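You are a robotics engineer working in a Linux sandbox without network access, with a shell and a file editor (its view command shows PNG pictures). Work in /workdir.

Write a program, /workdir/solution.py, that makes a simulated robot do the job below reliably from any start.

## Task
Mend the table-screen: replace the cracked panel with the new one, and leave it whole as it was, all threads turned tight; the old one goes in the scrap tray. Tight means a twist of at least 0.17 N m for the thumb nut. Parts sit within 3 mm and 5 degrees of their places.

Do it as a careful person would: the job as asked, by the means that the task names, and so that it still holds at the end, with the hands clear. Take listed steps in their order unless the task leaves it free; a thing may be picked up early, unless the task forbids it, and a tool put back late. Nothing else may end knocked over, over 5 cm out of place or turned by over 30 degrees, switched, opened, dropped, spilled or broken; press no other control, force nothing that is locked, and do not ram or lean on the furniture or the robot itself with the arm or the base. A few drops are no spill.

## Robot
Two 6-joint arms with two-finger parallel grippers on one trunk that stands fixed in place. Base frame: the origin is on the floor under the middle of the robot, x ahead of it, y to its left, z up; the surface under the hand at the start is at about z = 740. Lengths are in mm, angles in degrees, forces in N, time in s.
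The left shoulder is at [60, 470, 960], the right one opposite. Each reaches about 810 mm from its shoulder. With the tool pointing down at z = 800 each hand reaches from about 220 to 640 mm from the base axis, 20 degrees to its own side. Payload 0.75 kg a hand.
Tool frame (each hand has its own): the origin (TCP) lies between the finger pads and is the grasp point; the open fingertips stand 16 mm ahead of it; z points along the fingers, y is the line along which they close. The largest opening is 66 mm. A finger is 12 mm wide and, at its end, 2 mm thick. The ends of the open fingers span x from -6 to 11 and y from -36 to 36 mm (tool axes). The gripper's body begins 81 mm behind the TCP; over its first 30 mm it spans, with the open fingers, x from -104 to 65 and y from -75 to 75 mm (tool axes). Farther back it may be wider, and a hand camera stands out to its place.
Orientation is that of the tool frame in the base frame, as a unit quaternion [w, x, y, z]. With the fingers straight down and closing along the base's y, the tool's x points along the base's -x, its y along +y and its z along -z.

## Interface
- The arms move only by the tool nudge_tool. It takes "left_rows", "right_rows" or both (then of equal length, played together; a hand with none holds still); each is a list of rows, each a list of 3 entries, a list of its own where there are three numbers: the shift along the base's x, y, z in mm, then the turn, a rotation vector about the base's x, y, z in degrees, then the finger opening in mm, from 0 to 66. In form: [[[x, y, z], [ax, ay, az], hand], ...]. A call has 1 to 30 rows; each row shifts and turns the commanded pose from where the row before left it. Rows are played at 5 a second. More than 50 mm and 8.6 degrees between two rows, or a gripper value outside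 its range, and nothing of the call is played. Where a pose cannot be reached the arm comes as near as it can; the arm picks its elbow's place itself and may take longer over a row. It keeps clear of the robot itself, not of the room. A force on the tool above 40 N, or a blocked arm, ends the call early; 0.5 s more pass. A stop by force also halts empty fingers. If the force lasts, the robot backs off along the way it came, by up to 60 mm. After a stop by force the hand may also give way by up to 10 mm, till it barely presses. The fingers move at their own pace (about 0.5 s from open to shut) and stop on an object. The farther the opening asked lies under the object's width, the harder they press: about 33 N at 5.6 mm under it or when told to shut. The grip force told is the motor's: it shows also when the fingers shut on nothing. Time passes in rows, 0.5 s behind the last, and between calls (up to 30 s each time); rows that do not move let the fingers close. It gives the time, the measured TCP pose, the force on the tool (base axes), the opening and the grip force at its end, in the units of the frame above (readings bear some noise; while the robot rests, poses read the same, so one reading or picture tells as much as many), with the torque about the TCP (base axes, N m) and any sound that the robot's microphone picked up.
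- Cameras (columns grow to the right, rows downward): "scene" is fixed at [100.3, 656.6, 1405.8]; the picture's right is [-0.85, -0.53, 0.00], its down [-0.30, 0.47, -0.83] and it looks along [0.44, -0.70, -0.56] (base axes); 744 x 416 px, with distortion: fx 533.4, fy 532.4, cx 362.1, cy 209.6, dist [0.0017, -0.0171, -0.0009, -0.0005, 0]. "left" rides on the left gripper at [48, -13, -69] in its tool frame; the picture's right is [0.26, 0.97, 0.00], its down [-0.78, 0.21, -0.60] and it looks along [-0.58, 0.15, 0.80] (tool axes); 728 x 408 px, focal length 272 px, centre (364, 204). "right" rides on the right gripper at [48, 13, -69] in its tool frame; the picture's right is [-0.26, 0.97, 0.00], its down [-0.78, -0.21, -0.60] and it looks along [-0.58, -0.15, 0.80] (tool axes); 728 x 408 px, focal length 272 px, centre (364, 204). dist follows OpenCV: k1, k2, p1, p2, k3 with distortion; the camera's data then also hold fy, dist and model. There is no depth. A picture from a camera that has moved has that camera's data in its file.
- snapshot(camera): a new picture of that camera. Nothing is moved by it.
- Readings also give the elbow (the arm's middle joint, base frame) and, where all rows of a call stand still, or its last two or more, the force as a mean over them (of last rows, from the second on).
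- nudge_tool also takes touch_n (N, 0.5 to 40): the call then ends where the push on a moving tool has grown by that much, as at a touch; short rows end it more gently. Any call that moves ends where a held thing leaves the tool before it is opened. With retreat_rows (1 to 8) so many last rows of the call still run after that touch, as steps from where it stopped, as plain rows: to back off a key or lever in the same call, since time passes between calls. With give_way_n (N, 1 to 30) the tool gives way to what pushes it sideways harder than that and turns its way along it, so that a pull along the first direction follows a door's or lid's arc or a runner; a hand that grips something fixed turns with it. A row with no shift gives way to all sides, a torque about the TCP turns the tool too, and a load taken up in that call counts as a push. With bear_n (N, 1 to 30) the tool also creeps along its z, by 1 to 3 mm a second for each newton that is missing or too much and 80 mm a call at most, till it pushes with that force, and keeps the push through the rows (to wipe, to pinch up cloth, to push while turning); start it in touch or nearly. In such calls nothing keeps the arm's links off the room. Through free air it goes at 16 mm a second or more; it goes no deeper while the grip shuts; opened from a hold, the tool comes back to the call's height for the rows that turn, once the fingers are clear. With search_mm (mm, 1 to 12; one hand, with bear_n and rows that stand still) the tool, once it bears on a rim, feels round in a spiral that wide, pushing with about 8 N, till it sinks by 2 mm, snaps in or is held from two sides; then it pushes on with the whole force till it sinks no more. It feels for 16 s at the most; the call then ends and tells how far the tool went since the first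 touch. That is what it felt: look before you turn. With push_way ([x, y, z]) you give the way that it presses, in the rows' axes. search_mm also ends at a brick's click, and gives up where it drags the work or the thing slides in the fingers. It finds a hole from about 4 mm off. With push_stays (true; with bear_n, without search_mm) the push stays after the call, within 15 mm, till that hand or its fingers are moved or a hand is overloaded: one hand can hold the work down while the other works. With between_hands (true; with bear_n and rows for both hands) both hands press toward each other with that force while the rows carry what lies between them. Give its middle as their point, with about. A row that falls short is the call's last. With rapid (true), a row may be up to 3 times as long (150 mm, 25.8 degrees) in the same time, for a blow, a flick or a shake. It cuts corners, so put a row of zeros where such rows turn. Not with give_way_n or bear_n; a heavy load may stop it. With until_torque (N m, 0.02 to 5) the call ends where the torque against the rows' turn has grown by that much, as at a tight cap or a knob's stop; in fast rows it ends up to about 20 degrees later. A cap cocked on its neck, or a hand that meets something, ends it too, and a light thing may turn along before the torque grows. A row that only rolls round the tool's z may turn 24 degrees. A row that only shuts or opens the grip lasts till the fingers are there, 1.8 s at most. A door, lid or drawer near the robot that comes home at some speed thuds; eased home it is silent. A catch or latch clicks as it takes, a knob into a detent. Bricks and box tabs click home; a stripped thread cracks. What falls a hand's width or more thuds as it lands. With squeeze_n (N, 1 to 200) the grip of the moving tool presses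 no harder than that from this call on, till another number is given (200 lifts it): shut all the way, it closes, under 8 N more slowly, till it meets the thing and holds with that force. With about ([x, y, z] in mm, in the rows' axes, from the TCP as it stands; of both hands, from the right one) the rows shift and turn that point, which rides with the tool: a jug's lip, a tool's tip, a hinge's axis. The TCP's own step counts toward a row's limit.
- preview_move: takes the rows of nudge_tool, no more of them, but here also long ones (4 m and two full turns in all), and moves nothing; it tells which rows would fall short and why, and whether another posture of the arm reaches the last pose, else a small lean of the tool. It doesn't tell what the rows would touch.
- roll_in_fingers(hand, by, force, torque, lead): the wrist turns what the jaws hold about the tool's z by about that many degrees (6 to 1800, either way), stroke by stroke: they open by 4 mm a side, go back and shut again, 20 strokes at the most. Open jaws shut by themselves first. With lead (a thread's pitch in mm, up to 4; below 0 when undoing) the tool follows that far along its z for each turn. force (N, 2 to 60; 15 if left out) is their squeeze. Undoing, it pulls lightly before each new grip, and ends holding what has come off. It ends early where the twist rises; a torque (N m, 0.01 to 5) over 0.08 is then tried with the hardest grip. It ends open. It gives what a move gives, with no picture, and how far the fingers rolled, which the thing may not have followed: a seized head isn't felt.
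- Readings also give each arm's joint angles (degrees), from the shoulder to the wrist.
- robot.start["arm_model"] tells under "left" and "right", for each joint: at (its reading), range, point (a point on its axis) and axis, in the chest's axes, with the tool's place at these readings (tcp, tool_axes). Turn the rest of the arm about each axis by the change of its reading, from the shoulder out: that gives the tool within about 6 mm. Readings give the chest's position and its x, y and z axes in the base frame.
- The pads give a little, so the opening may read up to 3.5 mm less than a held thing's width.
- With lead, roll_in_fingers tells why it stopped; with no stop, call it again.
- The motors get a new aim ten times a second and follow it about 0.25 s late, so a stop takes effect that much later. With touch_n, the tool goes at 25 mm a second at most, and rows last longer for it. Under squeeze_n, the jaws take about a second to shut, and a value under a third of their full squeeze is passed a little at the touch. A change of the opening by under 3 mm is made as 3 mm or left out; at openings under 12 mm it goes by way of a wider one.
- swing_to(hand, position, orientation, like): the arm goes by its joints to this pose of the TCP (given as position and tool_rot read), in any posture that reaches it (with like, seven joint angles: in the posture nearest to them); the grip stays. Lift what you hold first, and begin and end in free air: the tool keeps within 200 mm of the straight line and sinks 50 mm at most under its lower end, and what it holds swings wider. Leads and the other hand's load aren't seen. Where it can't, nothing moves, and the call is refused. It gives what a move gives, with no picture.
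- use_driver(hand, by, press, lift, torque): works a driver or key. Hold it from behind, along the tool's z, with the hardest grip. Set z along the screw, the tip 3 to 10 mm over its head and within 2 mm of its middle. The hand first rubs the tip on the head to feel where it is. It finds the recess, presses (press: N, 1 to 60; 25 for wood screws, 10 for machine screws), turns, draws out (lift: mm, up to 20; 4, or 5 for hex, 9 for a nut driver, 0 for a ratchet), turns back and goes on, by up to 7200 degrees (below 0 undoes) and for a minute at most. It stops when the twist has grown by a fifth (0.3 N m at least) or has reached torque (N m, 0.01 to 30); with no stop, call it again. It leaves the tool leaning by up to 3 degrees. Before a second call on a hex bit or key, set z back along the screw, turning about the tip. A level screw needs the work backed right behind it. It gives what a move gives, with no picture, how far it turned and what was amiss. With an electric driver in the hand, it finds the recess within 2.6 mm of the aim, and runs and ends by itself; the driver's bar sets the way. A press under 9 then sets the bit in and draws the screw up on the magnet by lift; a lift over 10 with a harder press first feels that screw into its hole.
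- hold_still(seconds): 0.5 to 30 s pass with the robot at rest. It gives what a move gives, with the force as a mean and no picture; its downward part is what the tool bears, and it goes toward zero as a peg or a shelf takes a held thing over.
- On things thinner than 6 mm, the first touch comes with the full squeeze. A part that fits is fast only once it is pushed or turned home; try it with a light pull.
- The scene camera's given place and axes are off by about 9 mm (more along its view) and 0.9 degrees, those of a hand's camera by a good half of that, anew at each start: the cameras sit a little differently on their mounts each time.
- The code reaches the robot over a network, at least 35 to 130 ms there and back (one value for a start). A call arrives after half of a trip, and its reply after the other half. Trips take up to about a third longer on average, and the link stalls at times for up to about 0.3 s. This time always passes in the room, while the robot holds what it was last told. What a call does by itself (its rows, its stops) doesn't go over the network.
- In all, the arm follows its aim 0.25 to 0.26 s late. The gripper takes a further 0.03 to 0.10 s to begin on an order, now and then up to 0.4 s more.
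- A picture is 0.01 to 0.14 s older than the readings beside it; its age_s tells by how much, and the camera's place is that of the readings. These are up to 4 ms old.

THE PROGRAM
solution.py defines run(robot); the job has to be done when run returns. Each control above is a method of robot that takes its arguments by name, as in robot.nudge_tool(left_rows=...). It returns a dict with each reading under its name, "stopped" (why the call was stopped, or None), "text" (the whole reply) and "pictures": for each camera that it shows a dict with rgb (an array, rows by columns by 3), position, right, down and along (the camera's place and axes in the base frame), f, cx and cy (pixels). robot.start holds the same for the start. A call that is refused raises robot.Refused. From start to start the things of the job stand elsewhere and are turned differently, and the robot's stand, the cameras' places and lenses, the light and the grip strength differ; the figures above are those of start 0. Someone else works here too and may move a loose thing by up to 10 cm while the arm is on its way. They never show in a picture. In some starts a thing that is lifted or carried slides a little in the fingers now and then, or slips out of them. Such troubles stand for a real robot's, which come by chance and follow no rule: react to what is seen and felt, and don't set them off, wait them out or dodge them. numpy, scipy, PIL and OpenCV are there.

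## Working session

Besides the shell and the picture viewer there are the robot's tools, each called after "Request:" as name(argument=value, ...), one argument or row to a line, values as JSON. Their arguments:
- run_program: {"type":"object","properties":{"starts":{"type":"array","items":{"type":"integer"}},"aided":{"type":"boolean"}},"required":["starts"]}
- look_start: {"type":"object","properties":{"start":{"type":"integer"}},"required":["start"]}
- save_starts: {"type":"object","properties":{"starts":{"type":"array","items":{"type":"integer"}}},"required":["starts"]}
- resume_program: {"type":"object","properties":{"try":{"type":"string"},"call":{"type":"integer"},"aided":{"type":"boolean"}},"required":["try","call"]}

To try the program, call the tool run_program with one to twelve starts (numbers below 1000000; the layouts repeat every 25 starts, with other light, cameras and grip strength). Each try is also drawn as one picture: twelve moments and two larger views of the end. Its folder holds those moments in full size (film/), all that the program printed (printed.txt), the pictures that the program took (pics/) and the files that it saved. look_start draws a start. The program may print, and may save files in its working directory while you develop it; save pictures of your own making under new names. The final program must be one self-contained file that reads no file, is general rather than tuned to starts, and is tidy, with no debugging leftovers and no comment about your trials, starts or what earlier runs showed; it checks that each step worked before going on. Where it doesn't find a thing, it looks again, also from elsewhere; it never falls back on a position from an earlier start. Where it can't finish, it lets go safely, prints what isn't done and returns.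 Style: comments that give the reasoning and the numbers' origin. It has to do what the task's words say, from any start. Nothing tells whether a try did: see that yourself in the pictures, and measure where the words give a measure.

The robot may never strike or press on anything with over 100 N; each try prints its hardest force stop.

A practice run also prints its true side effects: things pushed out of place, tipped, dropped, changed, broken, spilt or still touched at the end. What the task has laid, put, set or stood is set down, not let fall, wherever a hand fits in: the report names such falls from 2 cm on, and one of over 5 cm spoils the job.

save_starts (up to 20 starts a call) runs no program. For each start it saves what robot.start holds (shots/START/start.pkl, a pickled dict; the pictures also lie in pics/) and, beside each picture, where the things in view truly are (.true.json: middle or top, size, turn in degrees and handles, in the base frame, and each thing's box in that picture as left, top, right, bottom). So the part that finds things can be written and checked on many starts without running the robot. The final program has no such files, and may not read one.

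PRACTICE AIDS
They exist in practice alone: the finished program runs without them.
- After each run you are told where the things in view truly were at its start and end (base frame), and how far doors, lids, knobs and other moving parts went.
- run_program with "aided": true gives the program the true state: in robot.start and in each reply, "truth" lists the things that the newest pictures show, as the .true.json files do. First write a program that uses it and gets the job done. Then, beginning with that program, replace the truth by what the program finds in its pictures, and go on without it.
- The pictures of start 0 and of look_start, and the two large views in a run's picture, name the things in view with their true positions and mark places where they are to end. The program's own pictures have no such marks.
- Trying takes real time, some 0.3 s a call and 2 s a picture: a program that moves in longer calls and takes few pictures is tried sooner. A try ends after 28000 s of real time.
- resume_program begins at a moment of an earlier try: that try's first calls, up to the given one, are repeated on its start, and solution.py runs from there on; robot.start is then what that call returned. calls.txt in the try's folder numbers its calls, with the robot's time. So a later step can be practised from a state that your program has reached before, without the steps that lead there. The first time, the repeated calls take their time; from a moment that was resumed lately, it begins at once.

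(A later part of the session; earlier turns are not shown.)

Request:
run_program(
  starts=[150,153,156,159,160,162,165,167,170,172,151,155],
  aided=true,
)

```text
start 150: the program ran to its end; ended at 666 s after 263 calls; force stops 0; side effects: none; picture: runs/054_start150/film.png
truly, at the start (base frame, mm): new panel middle [382.0, 222.0, 807.0], turned -23.0 degrees; crest rail middle [440.0, 45.0, 894.0], turned -90.0 degrees; thumb nut middle [440.0, 133.0, 899.0], turned -90.0 degrees; thumb nut middle [440.0, -43.0, 899.0], turned -90.0 degrees; cracked panel middle [440.0, 45.0, 819.0], turned -90.0 degrees; scrap tray top [397.0, -201.0, 744.0], turned -91.0 degrees; scrap tray middle [397.0, -201.0, 755.0], turned -91.0 degrees; table screen stand middle [440.0, 45.0, 822.0], turned -90.0 degrees; slotted holder middle [382.0, 222.0, 755.0], turned -23.0 degrees; table screen leaflet middle [614.0, 115.0, 873.0], turned -90.0 degrees
truly, at the end (base frame, mm): new panel middle [382.0, 222.0, 807.0], turned -23.0 degrees; crest rail middle [373.0, 341.0, 754.0], turned 177.0 degrees; thumb nut middle [323.0, 106.0, 747.0], turned 133.0 degrees; thumb nut middle [322.0, -60.0, 747.0], turned 46.0 degrees; cracked panel middle [431.0, 32.0, 819.0], turned -90.0 degrees; scrap tray top [397.0, -201.0, 744.0], turned -91.0 degrees; slotted holder middle [382.0, 222.0, 755.0], turned -23.0 degrees; red t-shirt middle [384.0, 558.0, 768.0], its own corners (two of the hem, then the upper outer ends) [[305.0, 571.0, 742.0], [372.0, 525.0, 745.0], [373.0, 465.0, 741.0], [328.0, 639.0, 741.0]], the middle of its top edge [483.0, 526.0, 748.0], 17% lying open; table screen leaflet middle [614.0, 115.0, 873.0], turned -90.0 degrees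; table screen stand middle [431.0, 31.0, 822.0], turned -90.0 degrees; scrap tray middle [397.0, -201.0, 755.0], turned -91.0 degrees
Trouble: the rail isn't seen where it should be
Trouble: the rail isn't seen where it should be
Trouble: the rail isn't seen where it should be
stopped

start 153: the program ran to its end; ended at 1114 s after 398 calls; force stops 0; side effects: screen rail is still touched; picture: runs/054_start153/film.png
truly, at the start (base frame, mm): new panel middle [341.0, 151.0, 807.0], turned 12.0 degrees; crest rail middle [440.0, -55.0, 894.0], turned -90.0 degrees; thumb nut middle [440.0, 33.0, 899.0], turned -90.0 degrees; thumb nut middle [440.0, -143.0, 899.0], turned -90.0 degrees; cracked panel middle [440.0, -55.0, 819.0], turned -90.0 degrees; scrap tray top [369.0, -302.0, 744.0], turned -91.0 degrees; slotted holder middle [341.0, 151.0, 755.0], turned 12.0 degrees; table screen stand middle [440.0, -55.0, 822.0], turned -90.0 degrees; table screen leaflet middle [614.0, 15.0, 873.0], turned -90.0 degrees; scrap tray middle [369.0, -302.0, 755.0], turned -91.0 degrees; red t-shirt middle [383.0, 450.0, 770.0], its own corners (two of the hem, then the upper outer ends) [[306.0, 471.0, 742.0], [372.0, 421.0, 745.0], [371.0, 364.0, 741.0], [328.0, 539.0, 741.0]], the middle of its top edge [482.0, 425.0, 749.0], 18% lying open
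truly, at the end (base frame, mm): new panel middle [341.0, 151.0, 807.0], turned 12.0 degrees; crest rail middle [278.0, -27.0, 797.0], turned -91.0 degrees; thumb nut middle [331.0, 24.0, 747.0], turned 158.0 degrees; thumb nut middle [326.0, -125.0, 747.0], turned 42.0 degrees; cracked panel middle [434.0, -40.0, 819.0], turned -89.0 degrees; table screen stand middle [434.0, -39.0, 822.0], turned -89.0 degrees; slotted holder middle [341.0, 151.0, 755.0], turned 12.0 degrees; scrap tray middle [369.0, -302.0, 755.0], turned -91.0 degrees; table screen leaflet middle [614.0, 15.0, 873.0], turned -90.0 degrees
Trouble: the rail isn't seen where it should be
stopped

start 156: the program ran to its end; ended at 1220 s after 441 calls; force stops 0; side effects: screen rail on the floor; picture: runs/054_start156/film.png
truly, at the start (base frame, mm): new panel middle [429.0, 141.0, 807.0], turned -9.0 degrees; crest rail middle [440.0, -55.0, 894.0], turned -90.0 degrees; thumb nut middle [440.0, 33.0, 899.0], turned -90.0 degrees; thumb nut middle [440.0, -143.0, 899.0], turned -90.0 degrees; cracked panel middle [440.0, -55.0, 819.0], turned -90.0 degrees; scrap tray top [366.0, -268.0, 744.0], turned -91.0 degrees; slotted holder middle [429.0, 141.0, 755.0], turned -9.0 degrees; table screen stand middle [440.0, -55.0, 822.0], turned -90.0 degrees; scrap tray middle [366.0, -268.0, 755.0], turned -91.0 degrees; table screen leaflet middle [637.0, 34.0, 873.0], turned -94.0 degrees; red t-shirt middle [383.0, 450.0, 770.0], its own corners (two of the hem, then the upper outer ends) [[306.0, 471.0, 742.0], [372.0, 421.0, 745.0], [371.0, 364.0, 741.0], [328.0, 539.0, 741.0]], the middle of its top edge [482.0, 425.0, 749.0], 18% lying open
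truly, at the end (base frame, mm): new panel middle [429.0, 141.0, 807.0], turned -9.0 degrees; thumb nut middle [322.0, 35.0, 747.0], turned 152.0 degrees; thumb nut middle [322.0, -120.0, 747.0], turned 44.0 degrees; cracked panel middle [428.0, -34.0, 819.0], turned -91.0 degrees; scrap tray top [366.0, -268.0, 744.0], turned -91.0 degrees; scrap tray middle [366.0, -268.0, 755.0], turned -91.0 degrees; red t-shirt middle [384.0, 457.0, 767.0], its own corners (two of the hem, then the upper outer ends) [[305.0, 471.0, 742.0], [372.0, 424.0, 745.0], [374.0, 365.0, 741.0], [328.0, 539.0, 741.0]], the middle of its top edge [485.0, 428.0, 749.0], 18% lying open; slotted holder middle [429.0, 141.0, 755.0], turned -9.0 degrees; table screen stand middle [428.0, -35.0, 822.0], turned -91.0 degrees
Trouble: the rail is nowhere to be seen
Trouble: the rail is nowhere to be seen
Trouble: the rail is nowhere to be seen
stopped

start 159: the program ran to its end; ended at 686 s after 259 calls; force stops 0; side effects: none; picture: runs/054_start159/film.png
truly, at the start (base frame, mm): new panel middle [383.0, 214.0, 807.0], turned -10.0 degrees; crest rail middle [440.0, 45.0, 894.0], turned -90.0 degrees; thumb nut middle [440.0, 133.0, 899.0], turned -90.0 degrees; thumb nut middle [440.0, -43.0, 899.0], turned -90.0 degrees; cracked panel middle [440.0, 45.0, 819.0], turned -90.0 degrees; scrap tray top [373.0, -176.0, 744.0], turned -87.0 degrees; scrap tray middle [373.0, -176.0, 755.0], turned -87.0 degrees; slotted holder middle [383.0, 214.0, 755.0], turned -10.0 degrees; table screen stand middle [440.0, 45.0, 822.0], turned -90.0 degrees; table screen leaflet middle [628.0, 184.0, 873.0], turned -98.0 degrees
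truly, at the end (base frame, mm): new panel middle [383.0, 214.0, 807.0], turned -10.0 degrees; crest rail middle [433.0, 426.0, 754.0], turned -177.0 degrees; thumb nut middle [324.0, 105.0, 747.0], turned 132.0 degrees; thumb nut middle [322.0, -32.0, 747.0], turned 42.0 degrees; cracked panel middle [427.0, 31.0, 819.0], turned -90.0 degrees; scrap tray top [373.0, -176.0, 744.0], turned -87.0 degrees; red t-shirt middle [385.0, 558.0, 767.0], its own corners (two of the hem, then the upper outer ends) [[305.0, 570.0, 742.0], [373.0, 525.0, 745.0], [377.0, 465.0, 741.0], [323.0, 639.0, 741.0]], the middle of its top edge [488.0, 537.0, 749.0], 18% lying open; slotted holder middle [383.0, 214.0, 755.0], turned -10.0 degrees; table screen leaflet middle [628.0, 184.0, 873.0], turned -98.0 degrees; scrap tray middle [373.0, -176.0, 755.0], turned -87.0 degrees; table screen stand middle [427.0, 32.0, 822.0], turned -90.0 degrees
Trouble: the rail isn't seen where it should be
Trouble: the rail isn't seen where it should be
Trouble: the rail isn't seen where it should be
stopped

start 160: the program ran to its end; ended at 763 s after 295 calls; force stops 0; side effects: screen rail is still touched; picture: runs/054_start160/film.png
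truly, at the start (base frame, mm): new panel middle [409.0, 220.0, 807.0], turned -13.0 degrees; crest rail middle [440.0, -5.0, 894.0], turned -90.0 degrees; thumb nut middle [440.0, 83.0, 899.0], turned -90.0 degrees; thumb nut middle [440.0, -93.0, 899.0], turned -90.0 degrees; cracked panel middle [440.0, -5.0, 819.0], turned -90.0 degrees; scrap tray top [386.0, -234.0, 744.0], turned -96.0 degrees; slotted holder middle [409.0, 220.0, 755.0], turned -13.0 degrees; table screen stand middle [440.0, -5.0, 822.0], turned -90.0 degrees; table screen leaflet middle [610.0, 94.0, 873.0], turned -87.0 degrees; scrap tray middle [386.0, -234.0, 755.0], turned -96.0 degrees
truly, at the end (base frame, mm): new panel middle [409.0, 220.0, 807.0], turned -13.0 degrees; crest rail middle [296.0, 22.0, 797.0], turned 88.0 degrees; thumb nut middle [339.0, 80.0, 747.0], turned 155.0 degrees; thumb nut middle [337.0, -79.0, 747.0], turned 64.0 degrees; cracked panel middle [443.0, -6.0, 819.0], turned -89.0 degrees; scrap tray top [386.0, -234.0, 744.0], turned -96.0 degrees; table screen stand middle [443.0, -6.0, 822.0], turned -89.0 degrees; slotted holder middle [409.0, 220.0, 755.0], turned -13.0 degrees; scrap tray middle [386.0, -234.0, 755.0], turned -96.0 degrees; table screen leaflet middle [610.0, 94.0, 873.0], turned -87.0 degrees
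Trouble: the right arm can't reach [241.  21. 944.]
stopped

start 162: the program ran to its end; ended at 761 s after 295 calls; force stops 0; side effects: none; picture: runs/054_start162/film.png
truly, at the start (base frame, mm): new panel middle [343.0, 140.0, 807.0], turned -7.0 degrees; crest rail middle [440.0, -55.0, 894.0], turned -90.0 degrees; thumb nut middle [440.0, 33.0, 899.0], turned -90.0 degrees; thumb nut middle [440.0, -143.0, 899.0], turned -90.0 degrees; cracked panel middle [440.0, -55.0, 819.0], turned -90.0 degrees; scrap tray top [398.0, -291.0, 744.0], turned -91.0 degrees; slotted holder middle [343.0, 140.0, 755.0], turned -7.0 degrees; scrap tray middle [398.0, -291.0, 755.0], turned -91.0 degrees; table screen stand middle [440.0, -55.0, 822.0], turned -90.0 degrees; table screen leaflet middle [617.0, 27.0, 873.0], turned -89.0 degrees
truly, at the end (base frame, mm): new panel middle [343.0, 140.0, 807.0], turned -7.0 degrees; thumb nut middle [308.0, 28.0, 747.0], turned 153.0 degrees; thumb nut middle [320.0, -130.0, 747.0], turned 58.0 degrees; cracked panel middle [421.0, -39.0, 819.0], turned -90.0 degrees; scrap tray top [398.0, -291.0, 744.0], turned -91.0 degrees; scrap tray middle [398.0, -291.0, 755.0], turned -91.0 degrees; red t-shirt middle [383.0, 450.0, 770.0], its own corners (two of the hem, then the upper outer ends) [[306.0, 471.0, 742.0], [372.0, 421.0, 745.0], [371.0, 364.0, 741.0], [328.0, 539.0, 741.0]], the middle of its top edge [482.0, 425.0, 749.0], 18% lying open; slotted holder middle [343.0, 140.0, 755.0], turned -7.0 degrees; table screen stand middle [421.0, -39.0, 822.0], turned -90.0 degrees
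Trouble: the rail is nowhere to be seen
Trouble: the rail is nowhere to be seen
Trouble: the rail is nowhere to be seen
stopped

start 165: the program ran to its end; ended at 714 s after 277 calls; force stops 0; side effects: none; picture: runs/054_start165/film.png
truly, at the start (base frame, mm): new panel middle [364.0, 183.0, 807.0], turned 7.0 degrees; crest rail middle [440.0, -5.0, 894.0], turned -90.0 degrees; thumb nut middle [440.0, 83.0, 899.0], turned -90.0 degrees; thumb nut middle [440.0, -93.0, 899.0], turned -90.0 degrees; cracked panel middle [440.0, -5.0, 819.0], turned -90.0 degrees; scrap tray top [369.0, -227.0, 744.0], turned -92.0 degrees; scrap tray middle [369.0, -227.0, 755.0], turned -92.0 degrees; table screen stand middle [440.0, -5.0, 822.0], turned -90.0 degrees; slotted holder middle [364.0, 183.0, 755.0], turned 7.0 degrees; table screen leaflet middle [633.0, 71.0, 873.0], turned -95.0 degrees
truly, at the end (base frame, mm): new panel middle [364.0, 183.0, 807.0], turned 7.0 degrees; crest rail middle [306.0, 0.0, 752.0], turned 87.0 degrees; thumb nut middle [336.0, 61.0, 747.0], turned 131.0 degrees; thumb nut middle [337.0, -75.0, 747.0], turned 43.0 degrees; cracked panel middle [439.0, -5.0, 819.0], turned -89.0 degrees; scrap tray top [369.0, -227.0, 744.0], turned -92.0 degrees; table screen stand middle [439.0, -5.0, 822.0], turned -89.0 degrees; scrap tray middle [369.0, -227.0, 755.0], turned -92.0 degrees; slotted holder middle [364.0, 183.0, 755.0], turned 7.0 degrees; table screen leaflet middle [633.0, 71.0, 873.0], turned -95.0 degrees; red t-shirt middle [383.0, 500.0, 770.0], its own corners (two of the hem, then the upper outer ends) [[306.0, 521.0, 742.0], [372.0, 471.0, 745.0], [371.0, 414.0, 741.0], [328.0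, 589.0, 741.0]], the middle of its top edge [482.0, 475.0, 749.0], 18% lying open
Trouble: the right arm can't reach [244.  29. 927.]
Trouble: the rail isn't seen where it should be
Trouble: the rail isn't seen where it should be
stopped

start 167: the program ran to its end; ended at 963 s after 370 calls; force stops 0; side effects: screen rail on the floor; screen stand was pushed out of place; picture: runs/054_start167/film.png
truly, at the start (base frame, mm): new panel middle [414.0, 284.0, 807.0], turned 26.0 degrees; crest rail middle [490.0, 95.0, 894.0], turned -90.0 degrees; thumb nut middle [490.0, 183.0, 899.0], turned -90.0 degrees; thumb nut middle [490.0, 7.0, 899.0], turned -90.0 degrees; cracked panel middle [490.0, 95.0, 819.0], turned -90.0 degrees; scrap tray top [452.0, -145.0, 744.0], turned -92.0 degrees; scrap tray middle [452.0, -145.0, 755.0], turned -92.0 degrees; table screen stand middle [490.0, 95.0, 822.0], turned -90.0 degrees; slotted holder middle [414.0, 284.0, 755.0], turned 26.0 degrees
truly, at the end (base frame, mm): new panel middle [414.0, 284.0, 807.0], turned 26.0 degrees; thumb nut middle [302.0, 150.0, 747.0], turned -139.0 degrees; thumb nut middle [306.0, -80.0, 747.0], turned 44.0 degrees; cracked panel middle [416.0, 54.0, 819.0], turned -89.0 degrees; table screen stand middle [416.0, 53.0, 822.0], turned -89.0 degrees; slotted holder middle [414.0, 284.0, 755.0], turned 26.0 degrees; scrap tray middle [452.0, -145.0, 755.0], turned -92.0 degrees
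Trouble: the left arm fell short
Trouble: the rail is nowhere to be seen
Trouble: the rail is nowhere to be seen
stopped

start 170: the program ran to its end; ended at 1147 s after 394 calls; force stops 0; side effects: screen rail is still touched; picture: runs/054_start170/film.png
truly, at the start (base frame, mm): new panel middle [429.0, 172.0, 807.0], turned 15.0 degrees; crest rail middle [440.0, -5.0, 894.0], turned -90.0 degrees; thumb nut middle [440.0, 83.0, 899.0], turned -90.0 degrees; thumb nut middle [440.0, -93.0, 899.0], turned -90.0 degrees; cracked panel middle [440.0, -5.0, 819.0], turned -90.0 degrees; scrap tray top [437.0, -230.0, 744.0], turned -88.0 degrees; scrap tray middle [437.0, -230.0, 755.0], turned -88.0 degrees; slotted holder middle [429.0, 172.0, 755.0], turned 15.0 degrees; table screen stand middle [440.0, -5.0, 822.0], turned -90.0 degrees; table screen leaflet middle [634.0, 106.0, 873.0], turned -93.0 degrees
truly, at the end (base frame, mm): new panel middle [429.0, 172.0, 807.0], turned 15.0 degrees; thumb nut middle [332.0, 47.0, 747.0], turned 151.0 degrees; thumb nut middle [325.0, -72.0, 747.0], turned 56.0 degrees; cracked panel middle [442.0, -5.0, 819.0], turned -89.0 degrees; scrap tray top [437.0, -230.0, 744.0], turned -88.0 degrees; scrap tray middle [437.0, -230.0, 755.0], turned -88.0 degrees; red t-shirt middle [390.0, 519.0, 765.0], its own corners (two of the hem, then the upper outer ends) [[307.0, 527.0, 742.0], [379.0, 486.0, 744.0], [384.0, 428.0, 741.0], [328.0, 589.0, 741.0]], the middle of its top edge [491.0, 489.0, 748.0], 17% lying open; slotted holder middle [429.0, 172.0, 755.0], turned 15.0 degrees
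Trouble: the right arm was stopped in row 8 (right hand): the held thing left the tool; the commanded pose is now the measured one
Trouble: the left arm was stopped in row 9 (left hand): the held thing left the tool; the commanded pose is now the measured one
Trouble: the rail is nowhere to be seen
stopped

start 172: the program ran to its end; ended at 919 s after 331 calls; force stops 0; side effects: screen rail is still touched; picture: runs/054_start172/film.png
truly, at the start (base frame, mm): new panel middle [372.0, 261.0, 807.0], turned -18.0 degrees; crest rail middle [440.0, 45.0, 894.0], turned -90.0 degrees; thumb nut middle [440.0, 133.0, 899.0], turned -90.0 degrees; thumb nut middle [440.0, -43.0, 899.0], turned -90.0 degrees; cracked panel middle [440.0, 45.0, 819.0], turned -90.0 degrees; scrap tray top [402.0, -182.0, 744.0], turned -92.0 degrees; slotted holder middle [372.0, 261.0, 755.0], turned -18.0 degrees; table screen stand middle [440.0, 45.0, 822.0], turned -90.0 degrees; scrap tray middle [402.0, -182.0, 755.0], turned -92.0 degrees; table screen leaflet middle [644.0, 154.0, 873.0], turned -96.0 degrees
truly, at the end (base frame, mm): new panel middle [372.0, 261.0, 807.0], turned -18.0 degrees; crest rail middle [301.0, 59.0, 796.0], turned 111.0 degrees; thumb nut middle [312.0, 117.0, 747.0], turned 153.0 degrees; thumb nut middle [320.0, -52.0, 747.0], turned -68.0 degrees; cracked panel middle [430.0, 29.0, 819.0], turned -86.0 degrees; scrap tray top [402.0, -182.0, 744.0], turned -92.0 degrees; table screen stand middle [430.0, 29.0, 822.0], turned -86.0 degrees; slotted holder middle [372.0, 261.0, 755.0], turned -18.0 degrees; scrap tray middle [402.0, -182.0, 755.0], turned -92.0 degrees; table screen leaflet middle [644.0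, 154.0, 873.0], turned -96.0 degrees
Trouble: the left arm fell short
stopped

start 151: the program ran to its end; ended at 1116 s after 392 calls; force stops 0; side effects: screen rail on the floor; screen stand was pushed out of place; picture: runs/054_start151/film.png
truly, at the start (base frame, mm): new panel middle [454.0, 308.0, 807.0], turned 10.0 degrees; crest rail middle [490.0, 95.0, 894.0], turned -90.0 degrees; thumb nut middle [490.0, 183.0, 899.0], turned -90.0 degrees; thumb nut middle [490.0, 7.0, 899.0], turned -90.0 degrees; cracked panel middle [490.0, 95.0, 819.0], turned -90.0 degrees; scrap tray top [421.0, -149.0, 744.0], turned -90.0 degrees; slotted holder middle [454.0, 308.0, 755.0], turned 10.0 degrees; table screen stand middle [490.0, 95.0, 822.0], turned -90.0 degrees; scrap tray middle [421.0, -149.0, 755.0], turned -90.0 degrees; table screen leaflet middle [693.0, 169.0, 873.0], turned -98.0 degrees
truly, at the end (base frame, mm): new panel middle [454.0, 308.0, 807.0], turned 10.0 degrees; thumb nut middle [311.0, 139.0, 747.0], turned 110.0 degrees; thumb nut middle [301.0, -3.0, 747.0], turned 44.0 degrees; cracked panel middle [413.0, 45.0, 819.0], turned -91.0 degrees; scrap tray top [421.0, -151.0, 744.0], turned -90.0 degrees; table screen stand middle [413.0, 45.0, 822.0], turned -91.0 degrees; scrap tray middle [421.0, -151.0, 755.0], turned -90.0 degrees; slotted holder middle [454.0, 308.0, 755.0], turned 10.0 degrees
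Trouble: the rail is nowhere to be seen
Trouble: the rail is nowhere to be seen
Trouble: the rail is nowhere to be seen
stopped

start 155: the program ran to its end; ended at 816 s after 312 calls; force stops 0; side effects: old tee was pushed out of place; screen rail is still touched; picture: runs/054_start155/film.png
truly, at the start (base frame, mm): new panel middle [380.0, 229.0, 807.0], turned -7.0 degrees; crest rail middle [440.0, 45.0, 894.0], turned -90.0 degrees; thumb nut middle [440.0, 133.0, 899.0], turned -90.0 degrees; thumb nut middle [440.0, -43.0, 899.0], turned -90.0 degrees; cracked panel middle [440.0, 45.0, 819.0], turned -90.0 degrees; scrap tray top [401.0, -197.0, 744.0], turned -92.0 degrees; slotted holder middle [380.0, 229.0, 755.0], turned -7.0 degrees; table screen stand middle [440.0, 45.0, 822.0], turned -90.0 degrees; table screen leaflet middle [606.0, 168.0, 873.0], turned -90.0 degrees; scrap tray middle [401.0, -197.0, 755.0], turned -92.0 degrees
truly, at the end (base frame, mm): new panel middle [380.0, 229.0, 807.0], turned -7.0 degrees; crest rail middle [264.0, -32.0, 798.0], turned -90.0 degrees; thumb nut middle [316.0, 124.0, 747.0], turned 145.0 degrees; thumb nut middle [328.0, -46.0, 747.0], turned 54.0 degrees; cracked panel middle [429.0, 29.0, 819.0], turned -88.0 degrees; scrap tray top [401.0, -197.0, 744.0], turned -92.0 degrees; table screen stand middle [429.0, 28.0, 822.0], turned -88.0 degrees; scrap tray middle [401.0, -197.0, 755.0], turned -92.0 degrees; slotted holder middle [380.0, 229.0, 755.0], turned -7.0 degrees; table screen leaflet middle [606.0, 168.0, 873.0], turned -90.0 degrees
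stopped
```

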